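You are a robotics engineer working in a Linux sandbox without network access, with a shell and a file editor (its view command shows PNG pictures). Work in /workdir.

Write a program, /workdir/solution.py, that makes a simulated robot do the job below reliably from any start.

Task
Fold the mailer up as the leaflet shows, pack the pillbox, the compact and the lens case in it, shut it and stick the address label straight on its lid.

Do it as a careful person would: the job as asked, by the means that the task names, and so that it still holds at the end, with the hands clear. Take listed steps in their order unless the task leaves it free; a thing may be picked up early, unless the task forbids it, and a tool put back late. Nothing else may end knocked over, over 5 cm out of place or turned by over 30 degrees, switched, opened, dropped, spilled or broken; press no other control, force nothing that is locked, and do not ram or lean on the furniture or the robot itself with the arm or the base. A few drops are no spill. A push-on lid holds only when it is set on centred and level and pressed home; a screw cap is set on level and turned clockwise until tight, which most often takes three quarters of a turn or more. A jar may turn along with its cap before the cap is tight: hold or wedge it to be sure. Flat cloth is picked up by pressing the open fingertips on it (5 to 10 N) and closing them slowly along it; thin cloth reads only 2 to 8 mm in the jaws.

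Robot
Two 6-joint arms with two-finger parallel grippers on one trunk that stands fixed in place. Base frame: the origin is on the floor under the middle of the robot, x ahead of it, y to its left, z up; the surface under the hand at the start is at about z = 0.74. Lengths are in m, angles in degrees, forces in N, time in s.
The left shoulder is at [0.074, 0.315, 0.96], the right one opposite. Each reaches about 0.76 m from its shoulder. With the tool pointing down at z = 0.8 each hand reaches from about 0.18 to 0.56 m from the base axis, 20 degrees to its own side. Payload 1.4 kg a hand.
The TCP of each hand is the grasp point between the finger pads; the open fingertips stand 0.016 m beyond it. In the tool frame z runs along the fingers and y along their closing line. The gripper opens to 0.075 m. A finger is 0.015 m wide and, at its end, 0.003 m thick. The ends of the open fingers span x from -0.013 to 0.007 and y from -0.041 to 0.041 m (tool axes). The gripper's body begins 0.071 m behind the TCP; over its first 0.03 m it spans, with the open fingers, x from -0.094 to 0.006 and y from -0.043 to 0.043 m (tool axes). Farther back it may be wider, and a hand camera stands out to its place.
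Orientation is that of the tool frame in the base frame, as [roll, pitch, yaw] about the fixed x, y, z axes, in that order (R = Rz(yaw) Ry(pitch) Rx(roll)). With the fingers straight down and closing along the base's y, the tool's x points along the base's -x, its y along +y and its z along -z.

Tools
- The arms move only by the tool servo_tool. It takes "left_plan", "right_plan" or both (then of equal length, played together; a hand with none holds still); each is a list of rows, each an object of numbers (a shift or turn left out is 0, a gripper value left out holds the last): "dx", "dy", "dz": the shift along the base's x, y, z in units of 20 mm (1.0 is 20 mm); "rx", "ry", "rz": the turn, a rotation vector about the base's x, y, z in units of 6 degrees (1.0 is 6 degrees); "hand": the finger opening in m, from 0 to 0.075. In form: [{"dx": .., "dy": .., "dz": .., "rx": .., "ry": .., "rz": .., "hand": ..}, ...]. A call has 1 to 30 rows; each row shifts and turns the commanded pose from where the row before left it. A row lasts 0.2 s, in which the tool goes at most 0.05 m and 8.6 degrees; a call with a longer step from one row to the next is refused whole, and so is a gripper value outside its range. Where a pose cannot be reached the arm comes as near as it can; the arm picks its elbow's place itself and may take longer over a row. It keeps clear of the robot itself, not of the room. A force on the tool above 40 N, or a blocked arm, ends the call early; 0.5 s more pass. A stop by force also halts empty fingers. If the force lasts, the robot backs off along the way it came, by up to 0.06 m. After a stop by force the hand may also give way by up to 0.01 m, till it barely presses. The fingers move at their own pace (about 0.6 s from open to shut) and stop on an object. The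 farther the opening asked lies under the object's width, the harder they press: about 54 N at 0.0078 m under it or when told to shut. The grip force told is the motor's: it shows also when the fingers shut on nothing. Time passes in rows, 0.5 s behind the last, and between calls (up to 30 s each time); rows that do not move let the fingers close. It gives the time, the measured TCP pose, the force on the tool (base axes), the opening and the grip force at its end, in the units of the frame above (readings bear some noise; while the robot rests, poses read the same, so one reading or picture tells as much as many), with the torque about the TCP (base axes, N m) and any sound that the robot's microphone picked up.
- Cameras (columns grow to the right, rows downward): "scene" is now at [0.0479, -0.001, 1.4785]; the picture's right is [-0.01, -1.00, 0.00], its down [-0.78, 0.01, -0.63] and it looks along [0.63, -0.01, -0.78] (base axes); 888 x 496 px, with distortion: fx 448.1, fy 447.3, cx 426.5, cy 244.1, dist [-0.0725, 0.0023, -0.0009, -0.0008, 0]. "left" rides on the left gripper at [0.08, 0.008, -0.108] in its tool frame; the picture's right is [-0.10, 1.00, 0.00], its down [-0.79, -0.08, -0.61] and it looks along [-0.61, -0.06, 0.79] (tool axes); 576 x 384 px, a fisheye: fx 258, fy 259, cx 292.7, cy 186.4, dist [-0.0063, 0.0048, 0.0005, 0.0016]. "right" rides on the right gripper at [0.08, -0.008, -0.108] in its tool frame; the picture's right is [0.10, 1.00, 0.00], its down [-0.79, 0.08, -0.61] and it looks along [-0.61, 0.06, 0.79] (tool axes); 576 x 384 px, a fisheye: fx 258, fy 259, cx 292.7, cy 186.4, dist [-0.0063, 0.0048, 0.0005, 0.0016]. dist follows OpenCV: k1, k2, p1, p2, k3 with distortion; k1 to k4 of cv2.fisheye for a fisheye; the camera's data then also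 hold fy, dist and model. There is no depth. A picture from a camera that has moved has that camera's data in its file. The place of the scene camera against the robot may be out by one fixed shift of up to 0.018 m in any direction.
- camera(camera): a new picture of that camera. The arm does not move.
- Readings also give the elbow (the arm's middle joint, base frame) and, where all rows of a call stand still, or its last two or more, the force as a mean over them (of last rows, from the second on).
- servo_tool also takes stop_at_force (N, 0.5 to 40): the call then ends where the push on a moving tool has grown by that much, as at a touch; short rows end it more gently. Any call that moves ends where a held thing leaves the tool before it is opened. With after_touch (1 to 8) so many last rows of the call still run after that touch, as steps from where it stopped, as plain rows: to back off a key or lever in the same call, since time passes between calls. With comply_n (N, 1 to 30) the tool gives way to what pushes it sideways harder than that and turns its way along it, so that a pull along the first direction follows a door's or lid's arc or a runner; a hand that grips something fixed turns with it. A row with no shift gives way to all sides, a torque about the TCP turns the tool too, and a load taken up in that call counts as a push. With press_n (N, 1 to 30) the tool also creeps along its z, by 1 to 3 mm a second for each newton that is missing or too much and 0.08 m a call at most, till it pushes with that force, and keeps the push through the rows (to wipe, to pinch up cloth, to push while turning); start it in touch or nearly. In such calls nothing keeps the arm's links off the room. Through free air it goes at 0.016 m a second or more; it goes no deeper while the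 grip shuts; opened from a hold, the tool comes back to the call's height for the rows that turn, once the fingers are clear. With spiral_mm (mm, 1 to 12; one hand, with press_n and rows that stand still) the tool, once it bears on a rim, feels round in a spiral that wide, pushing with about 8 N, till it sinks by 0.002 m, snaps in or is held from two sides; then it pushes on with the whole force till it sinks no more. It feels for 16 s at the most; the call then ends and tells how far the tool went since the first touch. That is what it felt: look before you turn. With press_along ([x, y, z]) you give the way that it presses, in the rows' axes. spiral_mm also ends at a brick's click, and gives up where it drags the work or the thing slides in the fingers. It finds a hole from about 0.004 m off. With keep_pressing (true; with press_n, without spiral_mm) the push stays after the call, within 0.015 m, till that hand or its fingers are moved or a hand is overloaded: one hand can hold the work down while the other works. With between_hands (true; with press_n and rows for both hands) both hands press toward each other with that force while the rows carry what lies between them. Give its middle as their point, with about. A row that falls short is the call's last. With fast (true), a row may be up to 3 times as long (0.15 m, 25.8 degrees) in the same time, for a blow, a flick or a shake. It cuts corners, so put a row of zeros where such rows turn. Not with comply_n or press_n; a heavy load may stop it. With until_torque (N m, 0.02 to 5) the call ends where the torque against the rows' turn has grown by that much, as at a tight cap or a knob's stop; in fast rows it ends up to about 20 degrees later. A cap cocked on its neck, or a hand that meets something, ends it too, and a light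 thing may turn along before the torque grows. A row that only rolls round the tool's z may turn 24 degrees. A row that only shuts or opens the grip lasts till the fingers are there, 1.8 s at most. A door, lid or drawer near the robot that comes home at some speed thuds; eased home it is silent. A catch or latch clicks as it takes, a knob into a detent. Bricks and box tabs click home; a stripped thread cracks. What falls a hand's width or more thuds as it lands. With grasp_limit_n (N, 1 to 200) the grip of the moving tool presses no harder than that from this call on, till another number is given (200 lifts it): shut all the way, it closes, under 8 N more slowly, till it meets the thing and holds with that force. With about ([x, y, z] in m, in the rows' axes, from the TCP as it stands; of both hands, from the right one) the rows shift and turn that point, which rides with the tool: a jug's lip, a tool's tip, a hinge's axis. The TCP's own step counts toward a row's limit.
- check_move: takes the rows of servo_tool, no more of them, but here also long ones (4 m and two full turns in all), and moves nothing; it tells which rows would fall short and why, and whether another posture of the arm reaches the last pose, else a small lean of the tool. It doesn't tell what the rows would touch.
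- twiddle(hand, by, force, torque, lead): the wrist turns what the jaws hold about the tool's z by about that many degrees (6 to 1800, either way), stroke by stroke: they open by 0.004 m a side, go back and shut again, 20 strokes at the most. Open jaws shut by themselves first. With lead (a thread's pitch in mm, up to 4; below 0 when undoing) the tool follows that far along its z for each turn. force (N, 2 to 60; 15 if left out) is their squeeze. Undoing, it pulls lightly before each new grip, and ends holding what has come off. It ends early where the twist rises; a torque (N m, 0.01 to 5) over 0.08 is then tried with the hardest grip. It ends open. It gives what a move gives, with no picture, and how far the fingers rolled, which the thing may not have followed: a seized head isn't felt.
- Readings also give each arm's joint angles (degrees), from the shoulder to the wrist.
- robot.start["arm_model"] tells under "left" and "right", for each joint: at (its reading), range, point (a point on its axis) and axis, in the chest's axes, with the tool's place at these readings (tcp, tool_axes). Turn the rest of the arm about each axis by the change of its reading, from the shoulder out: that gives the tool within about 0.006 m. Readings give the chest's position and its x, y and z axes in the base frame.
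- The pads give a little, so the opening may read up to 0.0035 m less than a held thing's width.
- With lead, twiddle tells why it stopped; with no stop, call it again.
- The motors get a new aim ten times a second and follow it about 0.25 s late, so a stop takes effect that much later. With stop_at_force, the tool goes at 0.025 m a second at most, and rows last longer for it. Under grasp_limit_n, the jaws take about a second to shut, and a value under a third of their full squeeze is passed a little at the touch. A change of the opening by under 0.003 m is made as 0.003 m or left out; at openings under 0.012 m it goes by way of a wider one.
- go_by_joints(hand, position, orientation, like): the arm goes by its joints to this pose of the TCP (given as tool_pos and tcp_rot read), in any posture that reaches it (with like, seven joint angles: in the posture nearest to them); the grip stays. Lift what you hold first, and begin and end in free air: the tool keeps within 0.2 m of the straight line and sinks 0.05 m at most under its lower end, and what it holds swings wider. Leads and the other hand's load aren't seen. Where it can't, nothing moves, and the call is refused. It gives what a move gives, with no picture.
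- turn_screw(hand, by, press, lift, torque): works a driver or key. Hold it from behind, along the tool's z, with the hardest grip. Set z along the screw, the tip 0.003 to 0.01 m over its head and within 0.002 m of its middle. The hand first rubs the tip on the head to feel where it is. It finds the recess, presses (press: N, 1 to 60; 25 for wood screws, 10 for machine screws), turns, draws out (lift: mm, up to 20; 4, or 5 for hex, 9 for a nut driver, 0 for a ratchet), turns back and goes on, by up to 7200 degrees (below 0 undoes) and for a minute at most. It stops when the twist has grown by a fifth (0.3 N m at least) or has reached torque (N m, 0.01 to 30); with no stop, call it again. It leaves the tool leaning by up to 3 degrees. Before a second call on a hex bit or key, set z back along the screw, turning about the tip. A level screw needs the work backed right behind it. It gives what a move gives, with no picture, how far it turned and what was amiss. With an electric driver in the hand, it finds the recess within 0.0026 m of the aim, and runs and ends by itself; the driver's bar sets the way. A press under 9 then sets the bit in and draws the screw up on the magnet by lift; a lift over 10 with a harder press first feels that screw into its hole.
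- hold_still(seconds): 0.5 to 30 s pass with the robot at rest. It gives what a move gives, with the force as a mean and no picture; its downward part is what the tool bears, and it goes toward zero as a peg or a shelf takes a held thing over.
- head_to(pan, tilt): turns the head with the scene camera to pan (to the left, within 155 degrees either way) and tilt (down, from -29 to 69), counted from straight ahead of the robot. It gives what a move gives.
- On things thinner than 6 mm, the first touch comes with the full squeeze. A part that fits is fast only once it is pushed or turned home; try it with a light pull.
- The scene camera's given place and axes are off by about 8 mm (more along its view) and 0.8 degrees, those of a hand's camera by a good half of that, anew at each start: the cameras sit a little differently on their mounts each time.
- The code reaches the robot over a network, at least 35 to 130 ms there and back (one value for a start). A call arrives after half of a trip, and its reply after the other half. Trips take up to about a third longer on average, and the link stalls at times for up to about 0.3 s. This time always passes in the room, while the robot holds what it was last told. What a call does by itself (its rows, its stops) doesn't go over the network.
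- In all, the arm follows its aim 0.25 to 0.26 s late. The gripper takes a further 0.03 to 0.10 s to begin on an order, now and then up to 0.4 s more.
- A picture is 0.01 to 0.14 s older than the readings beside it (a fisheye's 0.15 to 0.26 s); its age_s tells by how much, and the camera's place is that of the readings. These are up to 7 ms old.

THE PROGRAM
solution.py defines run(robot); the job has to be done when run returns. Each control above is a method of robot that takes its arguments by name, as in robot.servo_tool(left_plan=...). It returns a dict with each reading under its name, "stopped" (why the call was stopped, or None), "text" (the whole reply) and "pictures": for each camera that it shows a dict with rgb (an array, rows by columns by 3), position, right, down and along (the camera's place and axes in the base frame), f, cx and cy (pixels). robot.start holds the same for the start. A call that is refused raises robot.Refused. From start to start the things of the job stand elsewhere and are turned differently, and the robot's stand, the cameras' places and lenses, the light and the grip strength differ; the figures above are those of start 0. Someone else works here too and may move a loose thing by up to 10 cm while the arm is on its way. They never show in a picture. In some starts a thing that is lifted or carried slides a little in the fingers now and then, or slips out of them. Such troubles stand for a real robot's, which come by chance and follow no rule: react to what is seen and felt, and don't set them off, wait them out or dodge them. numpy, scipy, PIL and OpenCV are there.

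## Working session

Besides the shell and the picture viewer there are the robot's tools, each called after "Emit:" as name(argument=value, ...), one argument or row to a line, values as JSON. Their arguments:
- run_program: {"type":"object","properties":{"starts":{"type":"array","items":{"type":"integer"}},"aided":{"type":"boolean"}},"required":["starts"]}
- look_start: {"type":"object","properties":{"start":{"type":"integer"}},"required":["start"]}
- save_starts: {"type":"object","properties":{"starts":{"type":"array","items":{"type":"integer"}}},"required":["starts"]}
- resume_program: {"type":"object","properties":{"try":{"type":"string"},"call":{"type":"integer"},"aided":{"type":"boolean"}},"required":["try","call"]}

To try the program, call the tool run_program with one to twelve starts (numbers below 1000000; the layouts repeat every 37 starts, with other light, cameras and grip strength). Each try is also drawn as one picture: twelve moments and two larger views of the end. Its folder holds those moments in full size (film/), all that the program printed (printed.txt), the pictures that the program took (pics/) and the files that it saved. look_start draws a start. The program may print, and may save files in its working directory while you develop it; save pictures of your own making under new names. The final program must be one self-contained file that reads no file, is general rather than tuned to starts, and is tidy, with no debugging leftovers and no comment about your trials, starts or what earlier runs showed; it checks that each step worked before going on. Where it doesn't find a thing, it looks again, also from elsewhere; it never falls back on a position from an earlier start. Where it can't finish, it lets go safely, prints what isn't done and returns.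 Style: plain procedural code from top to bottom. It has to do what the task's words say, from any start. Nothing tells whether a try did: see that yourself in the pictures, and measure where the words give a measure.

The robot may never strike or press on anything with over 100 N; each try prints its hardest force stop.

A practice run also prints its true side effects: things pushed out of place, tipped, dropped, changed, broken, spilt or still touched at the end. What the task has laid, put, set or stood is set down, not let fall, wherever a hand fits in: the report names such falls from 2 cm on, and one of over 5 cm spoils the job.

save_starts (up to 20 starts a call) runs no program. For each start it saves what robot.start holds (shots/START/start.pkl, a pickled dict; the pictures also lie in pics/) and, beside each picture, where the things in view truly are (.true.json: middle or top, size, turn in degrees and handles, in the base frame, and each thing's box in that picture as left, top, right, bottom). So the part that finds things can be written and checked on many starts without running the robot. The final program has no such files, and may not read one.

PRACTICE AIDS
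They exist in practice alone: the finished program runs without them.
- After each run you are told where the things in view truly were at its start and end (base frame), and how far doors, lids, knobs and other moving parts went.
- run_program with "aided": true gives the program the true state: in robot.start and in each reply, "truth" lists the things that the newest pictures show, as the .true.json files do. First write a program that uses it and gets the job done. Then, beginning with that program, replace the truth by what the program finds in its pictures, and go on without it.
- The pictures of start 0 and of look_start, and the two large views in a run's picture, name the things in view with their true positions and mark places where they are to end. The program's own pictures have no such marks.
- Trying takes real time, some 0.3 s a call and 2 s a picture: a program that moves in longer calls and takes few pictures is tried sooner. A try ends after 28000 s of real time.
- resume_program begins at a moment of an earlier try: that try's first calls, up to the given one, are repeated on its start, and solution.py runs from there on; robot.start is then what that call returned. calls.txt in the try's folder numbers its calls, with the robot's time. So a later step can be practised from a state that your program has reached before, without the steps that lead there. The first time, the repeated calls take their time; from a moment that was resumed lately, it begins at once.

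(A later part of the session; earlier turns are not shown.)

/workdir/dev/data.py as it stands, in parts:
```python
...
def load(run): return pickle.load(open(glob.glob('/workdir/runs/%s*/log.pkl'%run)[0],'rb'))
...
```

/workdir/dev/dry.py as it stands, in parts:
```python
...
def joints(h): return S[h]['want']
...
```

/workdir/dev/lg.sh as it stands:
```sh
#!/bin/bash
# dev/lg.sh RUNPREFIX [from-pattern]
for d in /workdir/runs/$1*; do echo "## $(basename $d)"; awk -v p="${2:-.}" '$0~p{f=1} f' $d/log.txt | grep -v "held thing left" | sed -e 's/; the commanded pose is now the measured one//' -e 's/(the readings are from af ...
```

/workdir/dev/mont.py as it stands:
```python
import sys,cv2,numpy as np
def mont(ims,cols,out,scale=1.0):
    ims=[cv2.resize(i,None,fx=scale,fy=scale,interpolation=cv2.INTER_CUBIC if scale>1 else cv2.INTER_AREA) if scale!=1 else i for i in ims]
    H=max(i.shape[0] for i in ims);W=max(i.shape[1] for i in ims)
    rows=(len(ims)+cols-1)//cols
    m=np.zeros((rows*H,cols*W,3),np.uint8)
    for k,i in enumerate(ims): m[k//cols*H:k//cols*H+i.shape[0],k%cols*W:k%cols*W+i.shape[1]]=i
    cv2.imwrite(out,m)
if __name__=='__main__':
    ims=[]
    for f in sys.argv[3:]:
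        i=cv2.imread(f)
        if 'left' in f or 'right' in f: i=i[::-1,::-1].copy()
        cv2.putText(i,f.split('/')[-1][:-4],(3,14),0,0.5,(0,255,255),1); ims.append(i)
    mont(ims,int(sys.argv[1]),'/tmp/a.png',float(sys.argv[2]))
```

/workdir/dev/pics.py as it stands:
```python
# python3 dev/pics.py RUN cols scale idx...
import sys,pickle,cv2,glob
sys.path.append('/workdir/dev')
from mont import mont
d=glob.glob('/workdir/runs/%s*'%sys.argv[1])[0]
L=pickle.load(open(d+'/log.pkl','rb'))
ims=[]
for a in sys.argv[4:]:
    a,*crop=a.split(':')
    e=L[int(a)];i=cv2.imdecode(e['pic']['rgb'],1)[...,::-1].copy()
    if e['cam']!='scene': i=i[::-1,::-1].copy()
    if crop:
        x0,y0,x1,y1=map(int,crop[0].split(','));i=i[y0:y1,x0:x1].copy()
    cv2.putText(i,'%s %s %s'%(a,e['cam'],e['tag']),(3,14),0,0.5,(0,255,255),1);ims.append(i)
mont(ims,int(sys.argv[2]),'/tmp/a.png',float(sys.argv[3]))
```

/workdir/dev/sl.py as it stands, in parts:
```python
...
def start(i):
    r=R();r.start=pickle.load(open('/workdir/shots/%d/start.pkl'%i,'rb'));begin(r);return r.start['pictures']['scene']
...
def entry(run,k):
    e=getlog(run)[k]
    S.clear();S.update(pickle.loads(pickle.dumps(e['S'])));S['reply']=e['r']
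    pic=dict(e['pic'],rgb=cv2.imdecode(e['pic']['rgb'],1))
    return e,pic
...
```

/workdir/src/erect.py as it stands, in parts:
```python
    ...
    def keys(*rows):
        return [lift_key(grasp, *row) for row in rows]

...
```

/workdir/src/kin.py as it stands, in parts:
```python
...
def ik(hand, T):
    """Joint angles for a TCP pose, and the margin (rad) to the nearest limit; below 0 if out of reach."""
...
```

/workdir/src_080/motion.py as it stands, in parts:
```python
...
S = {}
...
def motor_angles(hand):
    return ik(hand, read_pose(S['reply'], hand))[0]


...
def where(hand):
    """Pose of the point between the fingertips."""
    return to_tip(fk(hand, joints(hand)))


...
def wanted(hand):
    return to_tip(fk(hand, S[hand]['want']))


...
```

```bash
cd /workdir && dev/lg.sh 083_start56 . 190; dev/lg.sh 083_start69 "folding the right ears" 190 | grep -v ">> .* ear "
```

```text
## 083_start56
1/1 ===== finding the blank 21:38:35
4/5   pic 0 scene  | box 393 -105 -16 tilt 0
4/5 blank 431 [ 403.3 -110.1  738.8] -15.45023843528697
50/80 blank 430 [ 403.1 -110.   739.1] -15.439477736115899
50/80 calibrated [297, 278, 315, 222, 284, 188, 272, 244, 197, 235, 244, 198, 208, 262] 0.69 [ 394.3 -110.4  741.5] -16.704346086365174
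50/80 calibrated [295, 277, 314, 221, 284, 187, 272, 243, 196, 235, 244, 197, 208, 262] 0.68 [ 394.2 -110.5  741.5] -16.709730178258198
50/80 calibrated [296, 277, 314, 220, 284, 188, 272, 244, 196, 234, 243, 197, 208, 262] 0.69 [ 394.3 -110.5  741.5] -16.714727126599776
50/80 shift [ 1.3 -5.5  0. ] yaw -0.7
51/90 ===== finding the board and the feeder 21:40:09
52/90 spot board 2.21 [537. 296. 750.] -45 err [0.7 4.5] -0
53/90 spot label 2.13 [ 364. -486.  815.] 22 err [-4.3 -4.5] 0
55/94 ===== raising the back wall 21:40:14
55/94 front hand ['-0.39', '0.27']
55/94 work place -0.070 right
57/97 look 18 q 0.63/0.63 err [-0.1 -0.2] -1
63/110 squeezed 0.0685 1.8
73/128 squeezed 0.059 -7.5
79/140   pic 19 scene  | front=30 box 390 -101 -17 tilt 0
79/140 look 19 q 0.68/0.68 err [0.4 0.3] -0 front=26(30)
82/149 taken 0.0077 5.9
82/149 TROUBLE a flap was missed
83/149   pic 20 scene trouble | front=78
94/164   pic 21 scene  | front=44 box 405 -105 -14 tilt 0
94/164 look 21 q 0.58/0.58 err [ 0.9 -0.4] -1 front=41(44) back=-0(-0)
94/164 front hand ['-0.51', '0.34']
94/164 work place -0.070 right
98/175 taken 0.0069 7.1
98/175 TROUBLE a flap was missed
99/175   pic 22 scene trouble | front=79 box 411 -101 -15 tilt 0
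110/191   pic 23 scene  | front=45 box 417 -108 -14 tilt 0
110/191 look 23 q 0.58/0.58 err [ 2.3 -0.7] -1 front=41(45) back=-1()
110/191 front hand ['-0.83', '0.39']
110/191 work place -0.070 right
114/202 taken 0.0062 5.7
114/202 TROUBLE a flap was missed
115/202   pic 24 scene trouble | front=81 box 421 -105 -15 tilt 0
126/217   pic 25 scene end | front=46 box 429 -111 -14 tilt 0
126/217 END 21:42:57
## 083_start69
288/540 ===== folding the right ears in 21:51:08
337/604   pic 60 scene  | rfe=95
337/604 look 60 q 0.63/0.63 err [-2.9 -0.1] 1 rbe=91(90) rfe=96(95) back=61() front=84()
338/610 ===== locking the right side wall 21:52:55
346/623   pic 61 scene  | back=90 box 417 -44 -2 tilt 0
346/623 look 61 q 0.59/0.59 err [-3.7 -0.1] 1
348/630 taken 0.0023 52.0
359/653 >> 62 astride right at [ 38.3 -83.4  37.5] off [ 7.3  1.1 16.5] rot [ 0.1 -2.4 -0.5] Fz 14.1 g 0.0145 11.2 [90.4, 36.0, 129.7]
363/658 >> 63 creased right at [ 40.9 -85.4  21. ] off [ 7.9 -0.9  8. ] rot [-0.5 -1.8 -0. ] Fz 15.4 g 0.0139 0.5 [90.2, 53.4, 119.9]
366/664 narrow 0.0099 0.0104 5.0
370/670 narrow 0.0096 0.0099 4.1
375/676 >> 64 press 14 right at [ 41.4 -86.8  17.4] off [ 0.4 -1.9  6.4] rot [-1.4  0.   0.7] Fz 21.6 g 0.0099 4.8 [90.3, 66.6, 113.3]
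377/678 >> 65 press 20 right at [ 40.9 -88.3  15.9] off [-0.1 -2.9  4.9] rot [-1.7  0.1  0.7] Fz 26.7 g 0.0101 5.0 [90.1, 68.9, 111.1]
381/684 >> 66 press 24 right at [ 37.3 -88.1  12.1] off [-3.7 -3.2  1.1] rot [-1.4  0.4  0.3] Fz 27.7 g 0.0096 3.8 [89.9, 70.0, 109.7]
384/689 narrow 0.0096 0.0087 21.8
386/692 narrow 0.0099 0.0099 1.4
389/696 >> 67 press 14 right at [ 36.9 -86.2  16.2] off [-4.1 -1.4  5.2] rot [-1.   1.   0.8] Fz 25.7 g 0.0104 3.4 [90.1, 69.0, 110.5]
391/698 >> 68 press 20 right at [ 35.5 -89.   12.5] off [-5.5 -3.6  1.5] rot [-2.2  1.2  1.2] Fz 26.8 g 0.0107 5.5 [90.0, 70.4, 109.7]
393/702 >> 69 press 24 right at [ 33.9 -86.8  11.6] off [-7.1 -2.   0.6] rot [-1.8  1.3  1. ] Fz 31.6 g 0.0104 5.0 [89.9, 71.1, 108.1]
396/706 narrow 0.0099 0.0093 1.7
399/710 >> 70 press 14 right at [ 37.4 -86.   16.6] off [-3.6 -1.2  5.6] rot [-0.7  0.7  0.5] Fz 23.1 g 0.0096 3.8 [90.1, 68.7, 111.3]
401/713 >> 71 press 20 right at [ 35.5 -88.7  12.3] off [-5.5 -3.3  1.2] rot [-2.1  1.   1. ] Fz 28.6 g 0.0104 7.4 [90.0, 70.3, 109.8]
403/716 >> 72 press 24 right at [ 33.4 -87.6  11.5] off [-7.6 -2.8  0.5] rot [-1.2  1.   0.4] Fz 32.0 g 0.0099 3.9 [89.9, 70.9, 108.7]
406/721 narrow 0.0099 0.0099 1.1
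409/724 >> 73 press 14 right at [ 36.3 -85.6  15.8] off [-4.7 -0.8  4.8] rot [-0.7  1.2  0.9] Fz 25.1 g 0.0104 3.4 [90.1, 69.2, 110.2]
411/727 >> 74 press 20 right at [ 34.7 -88.4  11.8] off [-6.3 -2.9  0.8] rot [-2.2  1.5  1.3] Fz 29.4 g 0.0107 5.6 [89.9, 70.6, 109.5]
413/730 >> 75 press 24 right at [ 32.8 -86.9  11.5] off [-8.2 -2.1  0.5] rot [-1.5  1.3  1.1] Fz 31.6 g 0.0104 4.5 [89.9, 71.2, 108.0]
416/735 narrow 0.0099 0.0099 1.2
419/739   pic 76 right  | box 415 -43 -2 tilt 0
419/739 >> 76 press 14 right at [ 35.7 -85.9  16.1] off [-5.3 -1.1  5.1] rot [-0.7  1.2  0.9] Fz 24.1 g 0.0104 3.8 [90.0, 69.2, 110.7]
421/742 >> 77 press 20 right at [ 34.1 -88.4  11.9] off [-6.9 -2.9  0.9] rot [-2.1  1.3  1.4] Fz 31.0 g 0.011 6.7 [89.9, 70.6, 109.5]
423/745 >> 78 press 24 right at [ 32.7 -86.6  11.6] off [-8.3 -1.7  0.6] rot [-1.3  1.3  1.2] Fz 32.1 g 0.0107 4.2 [89.8, 71.3, 107.9]
426/749 narrow 0.0099 0.0093 2.4
429/753 >> 79 press 14 right at [ 34.6 -85.5  16. ] off [-6.4 -0.7  5. ] rot [-0.7  1.2  1.2] Fz 26.3 g 0.0099 3.9 [90.1, 69.2, 110.8]
431/756 >> 80 press 20 right at [ 33.1 -87.8  11.5] off [-7.9 -2.3  0.5] rot [-1.9  1.8  1.7] Fz 29.9 g 0.0101 5.8 [89.9, 70.6, 109.5]
435/761 >> 81 press 24 right at [ 31.8 -85.9  11.3] off [-9.2 -1.   0.3] rot [-1.4  1.6  1.2] Fz 31.8 g 0.0099 4.3 [89.9, 70.8, 108.8]
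439/767 >> 82 press 23 right at [ 32.6 -81.1  11.1] off [-8.4  3.4  0.1] rot [0.1 1.6 1.3] Fz 32.0 g 0.0223 3.2 [89.0, 75.3, 92.7]
441/770 >> 83 press 26 right at [ 32.2 -81.9  10.5] off [-8.8  2.6 -0.5] rot [0.1 1.6 1.3] Fz 35.8 g 0.0223 3.8 [89.0, 75.6, 92.1]
445/776 >> 84 left right at [ 19.6 -81.  104.8] off [-1.4  3.5  0.8] rot [0.5 0.7 1.1] Fz -5.0 g 0.0447 0.1 [51.9, 42.4, 74.0]
450/784   pic 85 scene  | box 420 -46 -4 tilt 0
450/784 look 85 q 0.42/0.42 err [-2.8  0.3] 2 ro=47(52) back=77() lid=2()
450/784 TROUBLE the right side wall has not locked
451/784   pic 86 scene trouble |
462/798 look 87 q 0.65/0.65 err [-3.2  0.5] 2 ro=52(52) ri=80(74) front=84() back=77()
470/814   pic 88 scene  | box 423 -47 -3 tilt 0
470/814 look 88 q 0.47/0.47 err [-2.8  0.9] 1
477/830 >> 89 astride right at [ 29.2 -84.8  17.9] off [-1.8 -0.3 -3.1] rot [0.1 1.  0.2] Fz 8.2 g 0.013 1.2 [90.0, 63.9, 111.7]
479/832 >> 90 creased right at [ 28.3 -85.4  16.2] off [-4.7 -0.9  3.2] rot [-0.4  1.1  0.3] Fz 25.7 g 0.013 1.0 [89.7, 69.9, 106.2]
482/837 narrow 0.0099 0.0099 1.7
484/841 SAID heard: click, click
485/841   pic 91 right  | box 426 -46 -1 tilt 0
485/841 >> 91 press 14 right at [ 39.5 -84.5  14.6] off [-1.5  0.3  3.6] rot [-1.3  0.2  0.7] Fz 24.2 g 0.0104 2.4 [90.4, 90.8, 89.6]
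489/846 >> 92 press 23 right at [ 36.4 -81.5  10.5] off [-4.6  3.  -0.5] rot [0.3 0.7 0.6] Fz 29.6 g 0.0226 1.7 [90.4, 89.8, 89.6]
491/850 >> 93 press 26 right at [ 36.3 -81.9  10.1] off [-4.7  2.6 -0.9] rot [0.3 0.8 0.6] Fz 33.2 g 0.0226 1.7 [90.4, 89.8, 89.6]
495/856 >> 94 left right at [ 19.1 -81.4 105.3] off [-1.9  3.1  1.3] rot [0.7 0.1 0.5] Fz -5.8 g 0.0452 0.1 [89.6, 89.8, 89.6]
497/859 SAID left hand out of reach, approached as far as the arm can: row 1 (row 1: the arm can't take that pose from this posture; short by 0.0 m and 3.0 degrees)
497/859 TROUBLE an arm could not get where it had to
498/859   pic 95 scene trouble | box 432 -47 -4 tilt 0
509/876 look 96 q 0.52/0.52 err [-1.6  1.2] 2 ro=88(90) ri=99(90) front=86() back=90()
509/876 put back [18.9  3.1] -2.249999999999999
522/902   pic 97 scene  | box 413 -48 -2 tilt 0
522/902 look 97 q 0.51/0.51 err [-1.1  0.6] 2
527/914   pic 98 scene  | front=88 box 422 -49 2 tilt 0
527/914 look 98 q 0.45/0.45 err [-2.  1.] 2
532/927 >> 99 astride right at [ 20.8 -85.7  14. ] off [-10.2  -1.2  -7. ] rot [ 0.1  2.1 -0.2] Fz 10.4 g 0.0139 0.6 [90.1, 89.3, 90.1]
534/930 >> 100 creased right at [ 21.7 -85.3  12.5] off [-11.3  -0.8  -0.5] rot [-0.7  2.2  0.4] Fz 28.1 g 0.0139 1.4 [90.4, 89.6, 90.1]
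537/934 narrow 0.0099 0.0101 3.0
540/938   pic 101 right  | box 427 -48 6 tilt 0
540/938 >> 101 press 14 right at [ 36.2 -84.8  13.2] off [-4.8  0.   2.2] rot [-1.   1.4  1. ] Fz 24.8 g 0.0104 3.2 [90.4, 90.6, 89.9]
542/941 >> 102 press 20 right at [ 34.7 -87.1   9.3] off [-6.3 -1.6 -1.7] rot [-2.1  1.5  1.2] Fz 28.5 g 0.011 6.8 [90.4, 92.0, 88.4]
544/943 >> 103 press 24 right at [ 31.  -86.    7.5] off [-10.   -1.2  -3.5] rot [-1.7  1.6  1.3] Fz 31.9 g 0.0101 3.2 [90.4, 92.0, 88.4]
547/948 narrow 0.0099 0.0101 4.4
550/952 >> 104 press 14 right at [ 32.8 -85.   12.3] off [-8.2 -0.2  1.3] rot [-1.7  1.4  1.1] Fz 29.4 g 0.0104 5.6 [90.4, 91.2, 89.2]
552/955 >> 105 press 20 right at [ 31.2 -86.9   8.5] off [-9.8 -1.5 -2.5] rot [-2.8  2.1  1.4] Fz 31.3 g 0.0107 6.6 [90.4, 92.7, 87.7]
554/957 >> 106 press 24 right at [ 29.3 -86.    7.8] off [-11.7  -1.2  -3.2] rot [-2.3  2.   1.4] Fz 38.2 g 0.0101 3.9 [89.9, 92.7, 87.7]
557/962 narrow 0.0099 0.0101 6.3
560/966 >> 107 press 14 right at [ 35.  -84.9  13.4] off [-6.  -0.   2.4] rot [-1.   1.2  1.2] Fz 26.4 g 0.0101 6.9 [90.4, 90.5, 89.9]
562/969 >> 108 press 20 right at [ 33.1 -86.8   8.7] off [-7.9 -1.3 -2.3] rot [-2.6  2.2  1.6] Fz 29.7 g 0.0104 8.3 [90.4, 92.5, 87.9]
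565/974 SAID stopped in row 5 (right hand): the force on the tool passed its limit at 40 N 
567/975 >> 109 press 24 right at [ 38.3 -84.9  16.3] off [ 0.3 -0.   0.5] rot [-0.1 -0.1 -0.1] Fz 4.8 g 0.0099 5.4 [89.8, 92.5, 87.9]
570/981 narrow 0.0099 0.0104 3.4
572/984 narrow 0.0096 0.0101 7.3
575/987 >> 110 press 14 right at [ 34.  -85.4   9.5] off [-7.  -0.6 -1.5] rot [-1.8  1.8  1.5] Fz 29.7 g 0.0101 7.7 [90.4, 91.2, 89.2]
577/990 >> 111 press 20 right at [ 33.4 -86.7   8.6] off [-7.6 -1.2 -2.4] rot [-3.   1.6  2. ] Fz 34.9 g 0.0107 10.4 [90.4, 92.9, 87.5]
578/992 SAID stopped in row 7 (right hand): the force on the tool passed its limit at 40 N 
580/993 >> 112 press 24 right at [ 38.5 -85.   16.5] off [ 0.2 -0.1  0.3] rot [-0.1 -0.1 -0.1] Fz 4.5 g 0.0099 6.1 [89.9, 92.9, 87.5]
585/1000 narrow 0.0096 0.009 49.6
586/1002 SAID right hand out of reach, approached as far as the arm can: row 1 (row 1: the arm can't take that pose from this posture; short by 0.0 m and 4.0 degrees)
586/1002 TROUBLE an arm could not get where it had to
587/1002   pic 113 scene trouble |
598/1020   pic 114 scene end |
598/1020 END 22:07:05
```

```bash
cd /workdir && sed -n 78,86p runs/083_start56/calls.txt | cut -c1-300; grep -h "taken" runs/08[03]*/log.txt | head -30; python3 - <<'E'
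exec(open('/workdir/dev/sl.py').read())
for k in (20,22,24):
    e,pic=entry('083_start56',k)
    r=e['r'];print(r['right_gripper_width'],r['right_grip_force'],r['right_ft_force'],S['right']['grip'],(where('right')-wanted('right'))[:3,3]*1000,np.degrees(S['right']['want']),np.degrees(joints('right')), r['stopped'])
E
python3 dev/pics.py 083_start56 3 1.5 19:330,170,700,450 20:330,170,700,450 22:330,170,700,450
```

```text
78 139.9 s servo_tool
79 140.0 s camera
80 145.1 s servo_tool
81 146.1 s servo_tool
82 148.9 s servo_tool
83 149.0 s camera
84 150.2 s servo_tool
85 151.4 s servo_tool
86 152.7 s servo_tool
114/222 taken 0.0029 6.1
344/692 taken 0.0022 50.9
409/794 taken 0.0022 51.6
100/184 taken 0.0026 51.5
325/632 taken 0.0019 52.3
415/777 taken 0.0019 52.0
84/156 taken 0.0029 11.6
304/605 taken 0.0021 53.6
374/716 taken 0.002 53.9
84/159 taken 0.007 7.0
99/184 taken 0.0024 59.5
294/597 taken 0.0021 58.5
377/740 taken 0.0021 59.0
101/191 taken 0.0022 40.3
346/618 taken 0.0022 51.0
398/702 taken 0.0019 51.1
98/188 taken 0.0025 53.1
344/629 taken 0.0022 52.8
397/715 taken 0.0022 53.1
82/149 taken 0.0077 5.9
98/175 taken 0.0069 7.1
114/202 taken 0.0062 5.7
82/155 taken 0.0067 5.4
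100/184 taken 0.0052 5.5
348/630 taken 0.0023 52.0
0.0077 5.9 [-7.2, 1.1, 5.6] 0.0 [-5.9  5.1 -0.4] [ 23.   12.2 143.9  -2.9 -28.  -42.9] [ 23.3  12.3 144.4  -3.4 -29.7 -42.6] None
0.0069 7.1 [-7.5, 2.8, 5.8] 0.0 [-4.1  8.   4.4] [ 19.7  15.  139.3   1.8 -30.5 -48.9] [ 19.9  14.6 139.5   1.6 -33.  -48.3] None
0.0062 5.7 [-7.0, 1.5, 7.1] 0.0 [-5.9  6.8  3.2] [ 18.2  17.1 136.2   3.7 -31.1 -50.6] [ 18.6  16.5 136.7   3.6 -33.1 -50.2] None
```

View /tmp/a.png

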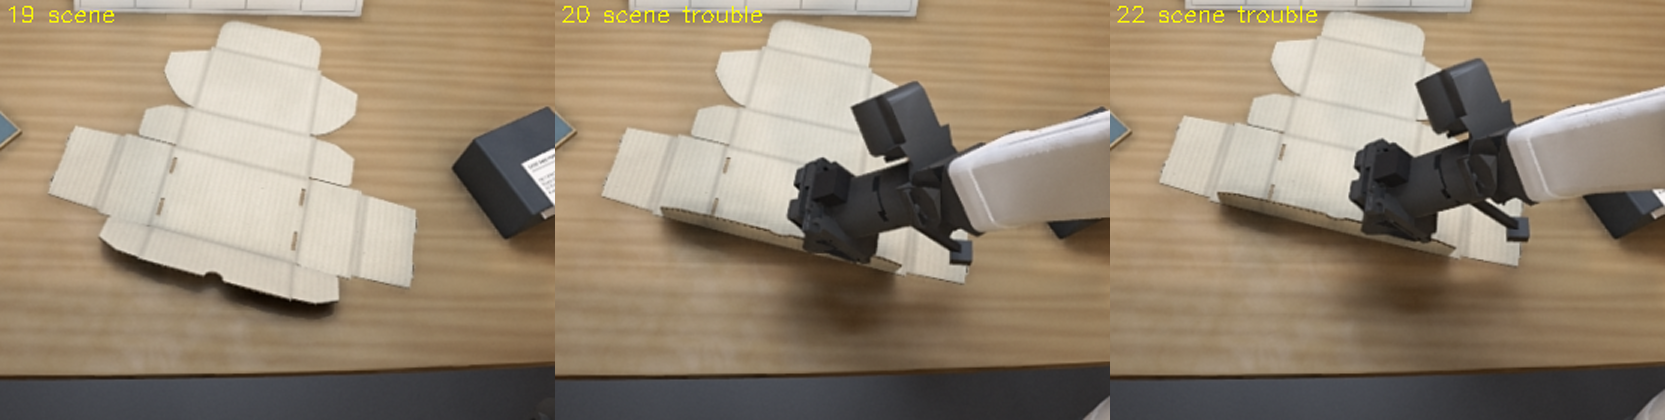

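```bash
cd /workdir && python3 dev/pics.py 083_start69 3 1.0 62 63 66 72 83 90; python3 - <<'E'
exec(open('/workdir/dev/sl.py').read())
for k in (61,62,63,64,66,72,81,83,84,88,89,90,91):
    e,pic=entry('083_start69',k)
    print(k,e['tag'],{t['name'][7:]:t['now'] for t in e['truth'] if 'now' in t and ('right' in t['name'] or 'wall' in t['name'] and 'left' not in t['name']) and 'wing' not in t['name']})
E
for s in 38 54; do dev/lg.sh 083_start$s "locking the right" 150 | grep -v "pic " | awk '/packing the pill/{exit} {print}'; done
```

```text
61  {'back wall': 90.4, 'front wall': 84.6, 'right back ear': 90.4}
62 astride {'right back ear': 90.1, 'right inner wall': 129.7, 'right wall top': 36.0, 'right outer wall': 90.4, 'right front ear': 90.0}
63 creased {'right back ear': 89.7, 'right inner wall': 119.9, 'right outer wall': 90.2, 'right wall top': 53.4, 'right front ear': 89.8, 'back wall': 91.4}
64 press 14 {'right back ear': 89.8, 'right outer wall': 90.3, 'right inner wall': 113.3, 'right wall top': 66.6, 'right front ear': 89.9, 'back wall': 91.4}
66 press 24 {'right back ear': 89.6, 'right outer wall': 89.9, 'right inner wall': 109.7, 'right wall top': 70.0, 'right front ear': 89.6, 'back wall': 91.4}
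72 press 24 {'right back ear': 89.5, 'right outer wall': 89.9, 'right inner wall': 108.7, 'right wall top': 70.9, 'right front ear': 89.6, 'back wall': 91.4}
81 press 24 {'right back ear': 89.6, 'right outer wall': 89.9, 'right inner wall': 108.8, 'right wall top': 70.8, 'right front ear': 89.6, 'back wall': 91.4}
83 press 26 {'right back ear': 89.5, 'right inner wall': 92.1, 'right outer wall': 89.0, 'right wall top': 75.6, 'right front ear': 89.4, 'back wall': 91.3}
84 left {'right inner wall': 74.0, 'right wall top': 42.4, 'right back ear': 89.3, 'right front ear': 87.3, 'right outer wall': 51.9}
88  {'back wall': 90.3, 'front wall': 84.6, 'right back ear': 89.3}
89 astride {'right outer wall': 90.0, 'right inner wall': 111.7, 'right back ear': 89.6, 'right wall top': 63.9, 'right front ear': 89.8}
90 creased {'right outer wall': 89.7, 'right inner wall': 106.2, 'right back ear': 89.5, 'right wall top': 69.9, 'right front ear': 89.8}
91 press 14 {'right back ear': 90.0, 'right inner wall': 89.6, 'right outer wall': 90.4, 'right wall top': 90.8, 'right front ear': 90.0}
## 083_start38
334/596 ===== locking the right side wall 21:52:01
340/607 look 61 q 0.46/0.46 err [-2.2  1.8] 0
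346/618 taken 0.0022 51.0
357/640 >> 62 astride right at [ 38.2 -83.6  29.8] off [7.2 0.9 8.8] rot [ 0.1 -2.4 -0.5] Fz 6.7 g 0.0144 2.3 [90.4, 47.0, 124.3]
359/642 >> 63 creased right at [ 37.5 -86.6  20.4] off [ 4.5 -2.1  7.4] rot [-0.6 -1.5 -0.7] Fz 20.1 g 0.0142 1.5 [90.2, 53.4, 120.0]
364/650 narrow 0.0099 0.0094 5.1
366/653 SAID heard: click, click
367/653 >> 64 press 14 right at [ 38.7 -86.1  15.9] off [-2.3 -1.3  4.9] rot [-1.5  0.3  0.4] Fz 25.0 g 0.0096 6.2 [90.4, 79.6, 100.7]
371/658 >> 65 press 23 right at [ 36.  -82.7  10.1] off [-5.   1.8 -0.9] rot [-0.1  1.1  0.5] Fz 31.3 g 0.0221 2.1 [90.4, 89.4, 90.8]
373/662 >> 66 press 26 right at [ 35.2 -83.6   9.4] off [-5.8  0.9 -1.6] rot [-0.3  1.2  0.4] Fz 33.5 g 0.0221 2.5 [90.4, 89.4, 90.7]
377/667 >> 67 left right at [ 18.4 -78.7 103.7] off [-2.6  5.8 -0.3] rot [0.8 0.7 1.2] Fz -5.6 g 0.0444 0.0 [89.6, 88.6, 90.8]
382/675 look 68 q 0.48/0.48 err [-4.5  1.2] 0 ro=90(90) back=87() lid=4(-1)
383/678 ===== locking the left side wall 21:54:48
392/690 look 69 q 0.52/0.52 err [-4.5  1.7] 0
398/702 taken 0.0019 51.1
406/721 >> 70 astride left at [39.3 80.9 40.4] off [ 8.3 -3.6 19.4] rot [-0.5 -3.1  1.3] Fz 14.3 g 0.0163 16.7 [90.5, 26.1, 134.7]
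410/725 >> 71 creased left at [39.9 82.3 20.9] off [ 6.9 -2.2  7.9] rot [ 0.  -2.   0.5] Fz 18.1 g 0.0139 1.1 [90.2, 52.4, 120.9]
413/730 narrow 0.0099 0.0108 4.8
417/734 narrow 0.0096 0.0101 4.0
419/738 SAID heard: click, click
422/740 >> 72 press 14 left at [41.3 82.3 16.1] off [ 0.3 -2.6  5.1] rot [ 0.2 -0.3  0.3] Fz 20.0 g 0.0096 2.1 [90.4, 80.6, 99.7]
426/746 >> 73 press 23 left at [38.4 77.4 10.5] off [-2.6 -7.1 -0.5] rot [-1.5 -0.  -0.5] Fz 27.5 g 0.0218 1.4 [90.4, 87.6, 92.7]
428/750 >> 74 press 26 left at [37.4 78.   9.2] off [-3.6 -6.5 -1.8] rot [-1.5  0.3 -0.6] Fz 30.9 g 0.0218 1.7 [90.4, 87.5, 92.7]
432/756 >> 75 left left at [ 21.3  84.5 103.9] off [ 0.3  0.  -0.1] rot [-0.2  0.   0.2] Fz -4.3 g 0.0444 0.0 [89.6, 86.7, 92.7]
437/764 look 76 q 0.49/0.49 err [-3.5  1.6] 1 lo=89() back=87() lid=5(-1)
## 083_start54
331/605 ===== locking the right side wall 21:52:54
338/618 look 61 q 0.63/0.63 err [-1.2 -0.5] 0
344/629 taken 0.0022 52.8
356/653 >> 62 astride right at [ 41.9 -83.7  36.4] off [10.9  0.8 15.4] rot [ 0.5 -3.6 -1.2] Fz 13.7 g 0.0144 7.9 [90.4, 40.2, 127.6]
360/657 >> 63 creased right at [ 41.6 -84.4  20.8] off [8.6 0.1 7.8] rot [-0.2 -2.5 -1. ] Fz 17.6 g 0.0133 1.8 [90.3, 52.3, 121.6]
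365/664 narrow 0.0099 0.0094 3.7
367/668 SAID heard: click, click
368/668 >> 64 press 14 right at [ 40.9 -84.2  15.6] off [-0.1  0.6  4.5] rot [-0.8 -0.2  0.1] Fz 20.6 g 0.0094 4.4 [90.4, 79.5, 100.8]
372/674 >> 65 press 23 right at [ 36.9 -80.2   9.4] off [-4.1  4.3 -1.6] rot [1.2 0.3 0.6] Fz 28.3 g 0.0227 1.5 [90.4, 88.0, 92.2]
374/677 >> 66 press 26 right at [ 34.9 -81.4   7.2] off [-6.1  3.1 -3.8] rot [1.1 0.7 0.6] Fz 30.1 g 0.0227 1.6 [90.4, 87.8, 92.2]
378/682 >> 67 left right at [ 23.2 -85.5 103.7] off [ 2.2 -1.  -0.3] rot [ 0.1 -0.  -0.2] Fz -4.8 g 0.0454 0.1 [89.6, 87.2, 92.2]
383/690 look 68 q 0.55/0.55 err [-0.9 -0. ] -0 ro=88(90) back=89() lid=0()
384/693 ===== locking the left side wall 21:55:53
393/706 look 69 q 0.57/0.57 err [-0.5  0.1] 0
397/715 taken 0.0022 53.1
408/738 >> 70 astride left at [38.5 79.4 39.3] off [ 7.5 -5.1 18.3] rot [-0.4 -2.4  0.7] Fz 15.0 g 0.0155 11.4 [90.5, 32.9, 131.6]
412/742 >> 71 creased left at [39.5 82.1 21.8] off [ 6.5 -2.4  8.8] rot [ 0.1 -2.3  0.7] Fz 15.7 g 0.0137 2.8 [90.4, 49.1, 123.9]
415/747 narrow 0.0099 0.0104 6.2
417/750 narrow 0.0096 0.0104 7.5
419/753 narrow 0.0093 0.0101 6.8
421/756 SAID heard: click, click
424/759 >> 72 press 14 left at [40.6 81.8 16.5] off [-0.4 -3.   5.5] rot [ 0.7 -0.4 -0.3] Fz 24.3 g 0.0094 4.4 [90.4, 80.0, 100.4]
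428/764 >> 73 press 23 left at [37.9 77.3 11.8] off [-3.1 -7.2  0.8] rot [-1.5 -0.3 -0.2] Fz 27.1 g 0.022 1.6 [90.4, 88.2, 92.0]
430/768 >> 74 press 26 left at [37.6 77.6  9.8] off [-3.4 -6.9 -1.2] rot [-1.5 -0.1 -0.3] Fz 30.4 g 0.022 1.6 [90.4, 87.7, 92.0]
434/774 >> 75 left left at [ 18.5  82.8 104.1] off [-2.5 -1.7  0.1] rot [-0.6  0.5  0.1] Fz -6.1 g 0.0454 0.0 [89.6, 87.3, 92.0]
439/781 look 76 q 0.54/0.54 err [ 0.3 -0.2] -0 lo=89(90) back=89() lid=0()
```

View /tmp/a.png

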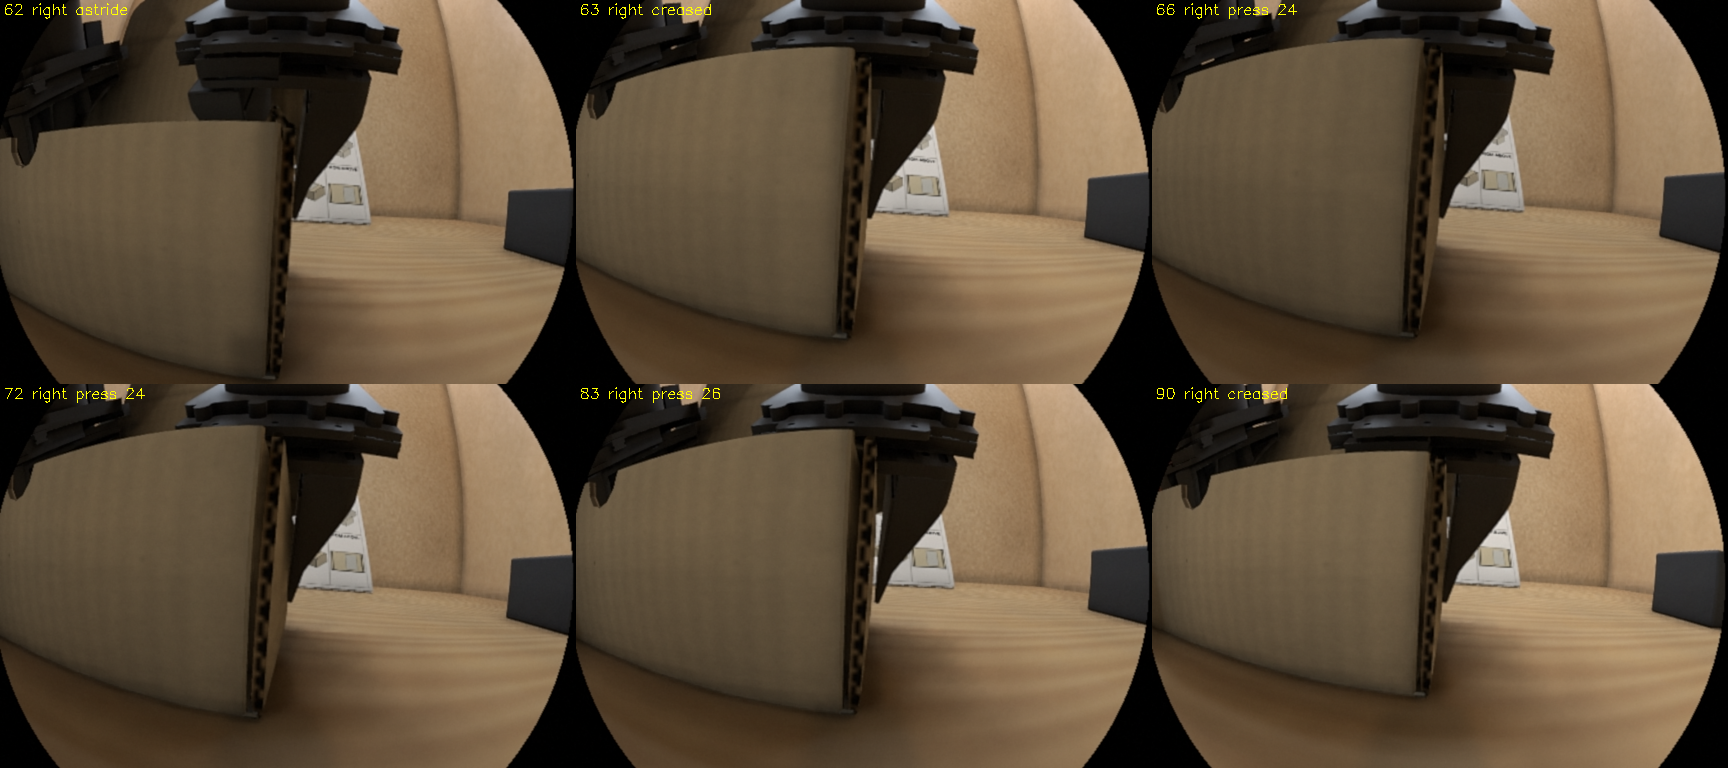

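```bash
cd /workdir && python3 - <<'E'
exec(open('/workdir/dev/sl.py').read())
for k,h in ((88,'left'),(94,'left'),(95,'left'),(61,'left'),(84,'left'),(111,'right'),(112,'right'),(113,'right'),(91,'right')):
    e,pic=entry('083_start69',k)
    print(k,h,'want',np.degrees(S[h]['want']),'aim',np.degrees(ik(h,S[h]['aim'])[0]),'motor',np.degrees(motor_angles(h)),'read',e['r'][h+'_joint angles'])
for s in (38,54):
  for k in (61,62,63,64):
    e,pic=entry('083_start%d'%s,k)
    print(s,k,e['tag'],{t['name'][7:]:t['now'] for t in e['truth'] if t['name'][7:] in('back wall','front wall')})
r=pickle.load(open('/workdir/shots/0/start.pkl','rb'))
print([ (j['range']) for j in r['arm_model']['left']['joints']] if 'joints' in r['arm_model']['left'] else r['arm_model']['left'].keys())
E
grep -h "can't take" runs/*/log.txt | cut -c1-170 | tail -12
```

```text
88 left want [-38.4  36.7 109.5   2.5 -20.8 -30.3] aim [-41.2  37.6 112.4   6.3 -19.9 -28.9] motor [-40.8  35.9 109.5   1.2 -21.3 -29.3] read [40.8, 35.8, 0.0, 109.5, 1.3, 111.4, 29.4]
94 left want [-38.4  36.7 109.5   2.5 -20.8 -30.3] aim [-41.2  37.6 112.4   6.3 -19.9 -28.9] motor [-40.8  35.6 110.    1.2 -22.  -29.6] read [40.8, 35.6, 0.0, 110.2, 1.1, 112.0, 29.5]
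95 left want [-37.5  37.7 106.1   6.4 -19.4 -30.2] aim [-39.6  37.3 105.    5.8 -20.6 -29.6] motor [-39.6  37.3 105.    5.8 -20.6 -29.6] read [39.5, 37.2, 0.0, 105.1, 5.8, 110.5, 29.6]
61 left want [-39.1  36.  110.6   2.5 -21.5 -31.5] aim [-41.9  37.1 113.    5.7 -20.8 -30.3] motor [-41.3  35.5 110.2   2.7 -21.7 -31. ] read [41.2, 35.5, 0.0, 110.3, 2.6, 111.7, 31.0]
84 left want [-39.1  36.  110.6   2.5 -21.5 -31.5] aim [-41.9  37.1 113.    5.7 -20.8 -30.3] motor [-41.6  35.  111.7   1.4 -22.4 -31.2] read [41.6, 35.0, 0.0, 111.7, 1.4, 112.4, 31.2]
111 right want [ 29.5  35.4 128.3 -29.5  19.7  16.8] aim [ 29.7  42.1 129.7 -19.3  16.4  14.5] motor [ 29.2  35.4 128.4 -25.1  19.3  12.3] read [29.1, 35.3, 0.0, 128.4, -25.1, 109.2, 12.2]
112 right want [ 29.7  34.  129.  -29.1  19.1  15.1] aim [ 28.3  34.4 129.2 -26.9  17.9  13.1] motor [ 28.4  34.4 129.2 -27.   18.1  13.1] read [28.4, 34.4, 0.0, 129.2, -27.0, 108.0, 13.1]
113 right want [ 29.3  33.1 128.5 -27.7  18.9  17.3] aim [ 27.9  34.  128.5 -24.4  16.6  13.5] motor [ 27.9  34.  128.5 -24.4  16.6  13.5] read [27.9, 34.0, 0.0, 128.5, -24.5, 106.6, 13.5]
91 right want [ 31.3  34.8 128.7 -27.2  24.8  23.2] aim [ 30.9  40.  129.4 -20.8  21.4  20.9] motor [ 30.6  34.4 128.5 -23.5  24.4  20.2] read [30.5, 34.4, 0.0, 128.5, -23.6, 114.3, 20.2]
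38 61  {'back wall': 90.8, 'front wall': 84.4}
38 62 astride {}
38 63 creased {'back wall': 91.2}
38 64 press 14 {'back wall': 91.2}
54 61  {'back wall': 90.0, 'front wall': 83.8}
54 62 astride {}
54 63 creased {'back wall': 90.6}
54 64 press 14 {'back wall': 90.6}
dict_keys(['at', 'range', 'point', 'axis', 'slides', 'tcp', 'tool_axes'])
497/859 SAID left hand out of reach, approached as far as the arm can: row 1 (row 1: the arm can't take that pose from this posture; short by 0.0 m and 3.0 degrees)
586/1002 SAID right hand out of reach, approached as far as the arm can: row 1 (row 1: the arm can't take that pose from this posture; short by 0.0 m and 4.0 degrees)
```

```bash
cd /workdir && dev/lg.sh 083_start38 "packing the pill" 150; 
```

```text
## 083_start38
438/767 ===== packing the pillbox 21:57:46
440/768 look 77 q 0.49/0.49 err [-3.5  1.6] 1 lid=5(-1)
442/768 spot board 2.16 [490. 250. 750.] -80 err [-3.8  0.6] 2
442/768 spot pillbox 1.45 [575. 263. 768.] 96 err [-3.8  1.6] -2
442/768 spot compact 3.42 [494. 251. 767.] 0 err [-4.8  0.6] 82
442/768 spot lens case 2.16 [415. 239. 767.] 100 err [-4.8  0.6] 2
444/776 hover pillbox 1.78 [0. 7. 0.] -177.5
451/785 gripped pillbox 0.0317 26 True
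454/792 look 81 q 0.56/0.56 err [-3.2  1.6] 0
460/799   pic 82 left held |
467/814   pic 83 scene  | box 420 -65 -2 tilt 0
467/814 look 83 q 0.49/0.49 err [-3.5  1.8] 1 lid=3(-1)
468/814 packed pillbox 2.18 [33.1 -3.3] 90.15 out -20.6
469/817 ===== packing the compact 21:58:49
471/818 look 85 q 0.49/0.49 err [-3.5  1.8] 1 lid=3(-1)
473/818 spot board 2.15 [489. 250. 750.] -80 err [-4.8  0.6] 2
473/818 spot compact 3.43 [494. 251. 767.] 0 err [-4.8  0.6] 82
473/818 spot lens case 2.17 [415. 239. 767.] 100 err [-4.8  0.6] 2
477/826 hover compact 2.84 [-6.  6.  0.] 0.0
481/832 gripped compact 0.055 26 True
484/838 look 89 q 0.48/0.48 err [-2.8  1.3] 0
490/844   pic 90 left held | box 422 -65 -3 tilt 0
497/855   pic 91 scene  | box 425 -65 -3 tilt 0
497/855 look 91 q 0.46/0.46 err [-3.5  1.6] 0 lid=4(-1)
498/855 packed compact 2.23 [-4.4 29.8] 2.6499999999999995 out -15.2
499/857 ===== packing the lens case 21:59:40
501/858 look 93 q 0.46/0.46 err [-3.5  1.8] 0 lid=4(-1)
503/858 spot board 2.46 [489. 250. 750.] -80 err [-4.8  0.6] 2
503/858 spot lens case 2.15 [415. 239. 767.] 100 err [-4.8  0.6] 2
506/866 hover lens case 2.06 [-1.  7.  0.] -2.5
509/872 gripped lens case 0.029 26 True
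512/879 look 97 q 0.50/0.50 err [-3.2  1.8] 0
518/885   pic 98 left held |
525/896 look 99 q 0.43/0.43 err [-2.7  2. ] 0 lid=3(-1)
526/896 packed lens case 1.34 [-10.2 -40.5] 90.05 out -1.5
527/898 ===== folding the left wing in 22:00:31
536/912 TROUBLE the tuck flap was missed
537/912   pic 101 scene trouble | box 430 -62 0 tilt 0
548/927 look 102 q 0.44/0.44 err [-3.2  1.3] 1 lid=3(-1) tuck=-0(0)
548/927 put back [19.6  6.8] 0.850000000000001
559/949   pic 103 scene  | box 406 -70 -1 tilt 0
559/949 look 103 q 0.46/0.46 err [-4.   2.1] 1
567/963   pic 104 scene  | tuck=3 lid=5 box 414 -67 0 tilt 0
567/963 look 104 q 0.33/0.33 err [-2.5  1.9] 1
573/973 wing 0 [-4.2  1.   2.5]
574/974 wing 25 [ 2.9 -0.3  6.2]
575/976 wing 55 [ 2.1 -1.1  4.2]
576/977 wing 90 [ 3.1 -5.3  4.9]
577/979 wing 120 [ 4.2  1.2 -3.1]
578/980 wing 142 [ 3.8  8.8 -3.4]
579/981 wing 165 [ 4.2 18.8 -4.7]
581/983   pic 105 scene wing | lw=128 box 421 -73 -2 tilt 0
588/996   pic 106 scene  | lid=1
588/996 look 106 q 0.42/0.42 err [-2.9  1.5] 1 lw=75() lid=6(1) tuck=0(1)
588/996 TROUBLE a wing does not stay in
589/996   pic 107 scene trouble |
600/1010 look 108 q 0.42/0.42 err [-2.7  1.5] 1 lid=6(1) tuck=1(1)
610/1028   pic 109 scene  | lw=75 box 426 -70 -1 tilt 0
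610/1028 look 109 q 0.32/0.32 err [-2.5  1.4] -0
616/1038 wing 0 [-3.4  2.9  1.6]
617/1039 wing 25 [-9.  -5.9  4.1]
618/1041 wing 55 [-2.8 -7.8  5.6]
619/1042 wing 90 [ 9.7 -4.5  8.9]
620/1044 wing 120 [11.5  5.3  2.7]
621/1045 wing 142 [ 3.9  9.6 -6.4]
622/1046 wing 165 [ 1.4 20.1 -6.8]
624/1048   pic 110 scene wing | lw=127 box 432 -74 -4 tilt 0
631/1061 look 111 q 0.42/0.42 err [-3.   1.7] 1 lw=78() lid=6(1) tuck=-0(2)
632/1065 ===== folding the right wing in 22:04:47
632/1065 put back [20.8 -5.9] -2.249999999999999
643/1084   pic 112 scene  | box 406 -68 0 tilt 0
643/1084 look 112 q 0.45/0.45 err [-2.8  2.4] 0
654/1101   pic 113 scene  | lw=77 box 403 -94 -1 tilt 0
654/1101 look 113 q 0.16/0.16 err [-0.1  7.6] 1
655/1101 look 114 q 0.17/0.17 err [0.  7.5] 1
655/1101 TROUBLE the mailer is not to be seen
656/1101   pic 115 scene trouble |
667/1118 look 116 q 0.39/0.39 err [-3.6  2. ] 0 lid=6(1) tuck=1(1)
667/1118 put back [ -7.8 -24.5] -0.6000000000000002
680/1141   pic 117 scene  | box 408 -70 0 tilt 0
680/1141 look 117 q 0.46/0.46 err [-3.6  2.1] 0
691/1159 look 118 q 0.33/0.33 err [-2.1  0.7] -1
697/1169 wing 0 [-3.3  1.3 -0.7]
698/1170 wing 25 [2.2 0.5 3.9]
699/1172 wing 55 [-1.  -1.1  1.5]
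700/1173 wing 90 [ 0.6 -2.6  2.9]
701/1175 wing 120 [2.6 0.6 3.2]
702/1176 wing 142 [-0.6  4.7 -5.8]
703/1177 wing 165 [ 0.2 14.6 -6.3]
705/1179   pic 119 scene wing | rw=132 lid=4 box 413 -67 2 tilt 0
712/1191   pic 120 scene  | rw=74 lid=1
712/1191 look 120 q 0.45/0.45 err [-1.3  2.1] 1 rw=74(74) lid=8(1) tuck=-1(1)
712/1191 TROUBLE a wing does not stay in
713/1191   pic 121 scene trouble |
724/1205 look 122 q 0.45/0.45 err [-1.5  2.1] 1 lid=8(1) tuck=-1(1)
735/1225   pic 123 scene  | box 415 -71 1 tilt 0
735/1225 look 123 q 0.31/0.31 err [-1.9  1.1] -0
740/1233 wing 0 [-5.7 -1.1  1.3]
741/1234 wing 25 [-8.6 -3.4  3.3]
742/1236 wing 55 [-2.6 -7.5  5.1]
743/1238 wing 90 [ 8.3 -4.6  8.4]
744/1239 wing 120 [10.   4.1  8.6]
745/1240 wing 142 [ 3.2  7.3 -4.6]
746/1241 wing 165 [ 3.3 17.7 -3.7]
748/1244   pic 124 scene wing | rw=140 box 419 -72 3 tilt 1
755/1256   pic 125 scene  | rw=80 box 417 -71 3 tilt 0
755/1256 look 125 q 0.40/0.40 err [-2.7  2.1] -0 rw=82(80) lid=2(2) tuck=12(1)
756/1259 ===== shutting the lid 22:10:02
767/1274   pic 126 scene  | box 419 -70 2 tilt 0
767/1274 look 126 q 0.31/0.31 err [-2.2  1.8] 1
773/1284   pic 127 scene twisted | tuck=77 box 419 -70 2 tilt 2
780/1299   pic 128 left handed | box 419 -70 1 tilt 0
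790/1310   pic 129 left swung | tuck=164 lid=22 box 386 -63 4 tilt 0
794/1316   pic 130 left in | lid=8 tuck=114 lw=74 lt=94 box 378 -64 5 tilt 1
800/1328   pic 131 scene  | tuck=72 box 342 -91 1 tilt 0
800/1328 look 131 q 0.40/0.18 err [-8.9  1.2] -1 lid=92(7)
801/1330 ===== sticking the label on 22:12:10
803/1331 look 132 q 0.40/0.40 err [-8.9  1.4] -0
804/1331 on lid 5.14 [16.  -2.1] 85.0 err [-116.9  402.4] 88
819/1355   pic 134 scene  | tuck=91 box 392 -60 1 tilt 0
819/1355 look 134 q 0.26/0.26 err [-48.   -6.4] -2
820/1355 on lid 5.58 [44.   3.5] 75.7 err [-78.  430.6] 77
820/1355 TROUBLE the label is not straight on the lid
821/1355   pic 136 scene trouble |
832/1368 look 137 q 0.37/0.37 err [-47.8   0.3] -0
834/1370 look 138 q 0.38/0.38 err [-47.8   0.5] -0
835/1370 on lid 5.48 [44.  -3.5] 74.4 err [-77.8 431.5] 77
850/1394   pic 140 scene  | box 430 -46 1 tilt 0
850/1394 look 140 q 0.37/0.17 err [-11.9   1. ] -0
851/1394 on lid 4.58 [ 2.9 -7. ] 72.8 err [-44.9 442. ] 76
851/1394 TROUBLE the label is not straight on the lid
852/1394   pic 142 scene trouble |
863/1407 look 143 q 0.37/0.37 err [-11.4   1. ] 0
865/1409 look 144 q 0.37/0.37 err [-11.2   1. ] -0
866/1409 on lid 4.58 [ 1.9 -6. ] 74.2 err [-45.2 443. ] 77
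881/1434   pic 146 scene  | box 469 -24 1 tilt 0
881/1434 look 146 q 0.33/0.33 err [-42.2   1.6] -4
882/1434 on lid 5.39 [ 26.5 -10.8] 71.5 err [-13.2 459.6] 71
882/1434 TROUBLE the label is not straight on the lid
883/1434   pic 148 scene trouble |
894/1446   pic 149 scene end |
894/1446 END 22:15:13
```

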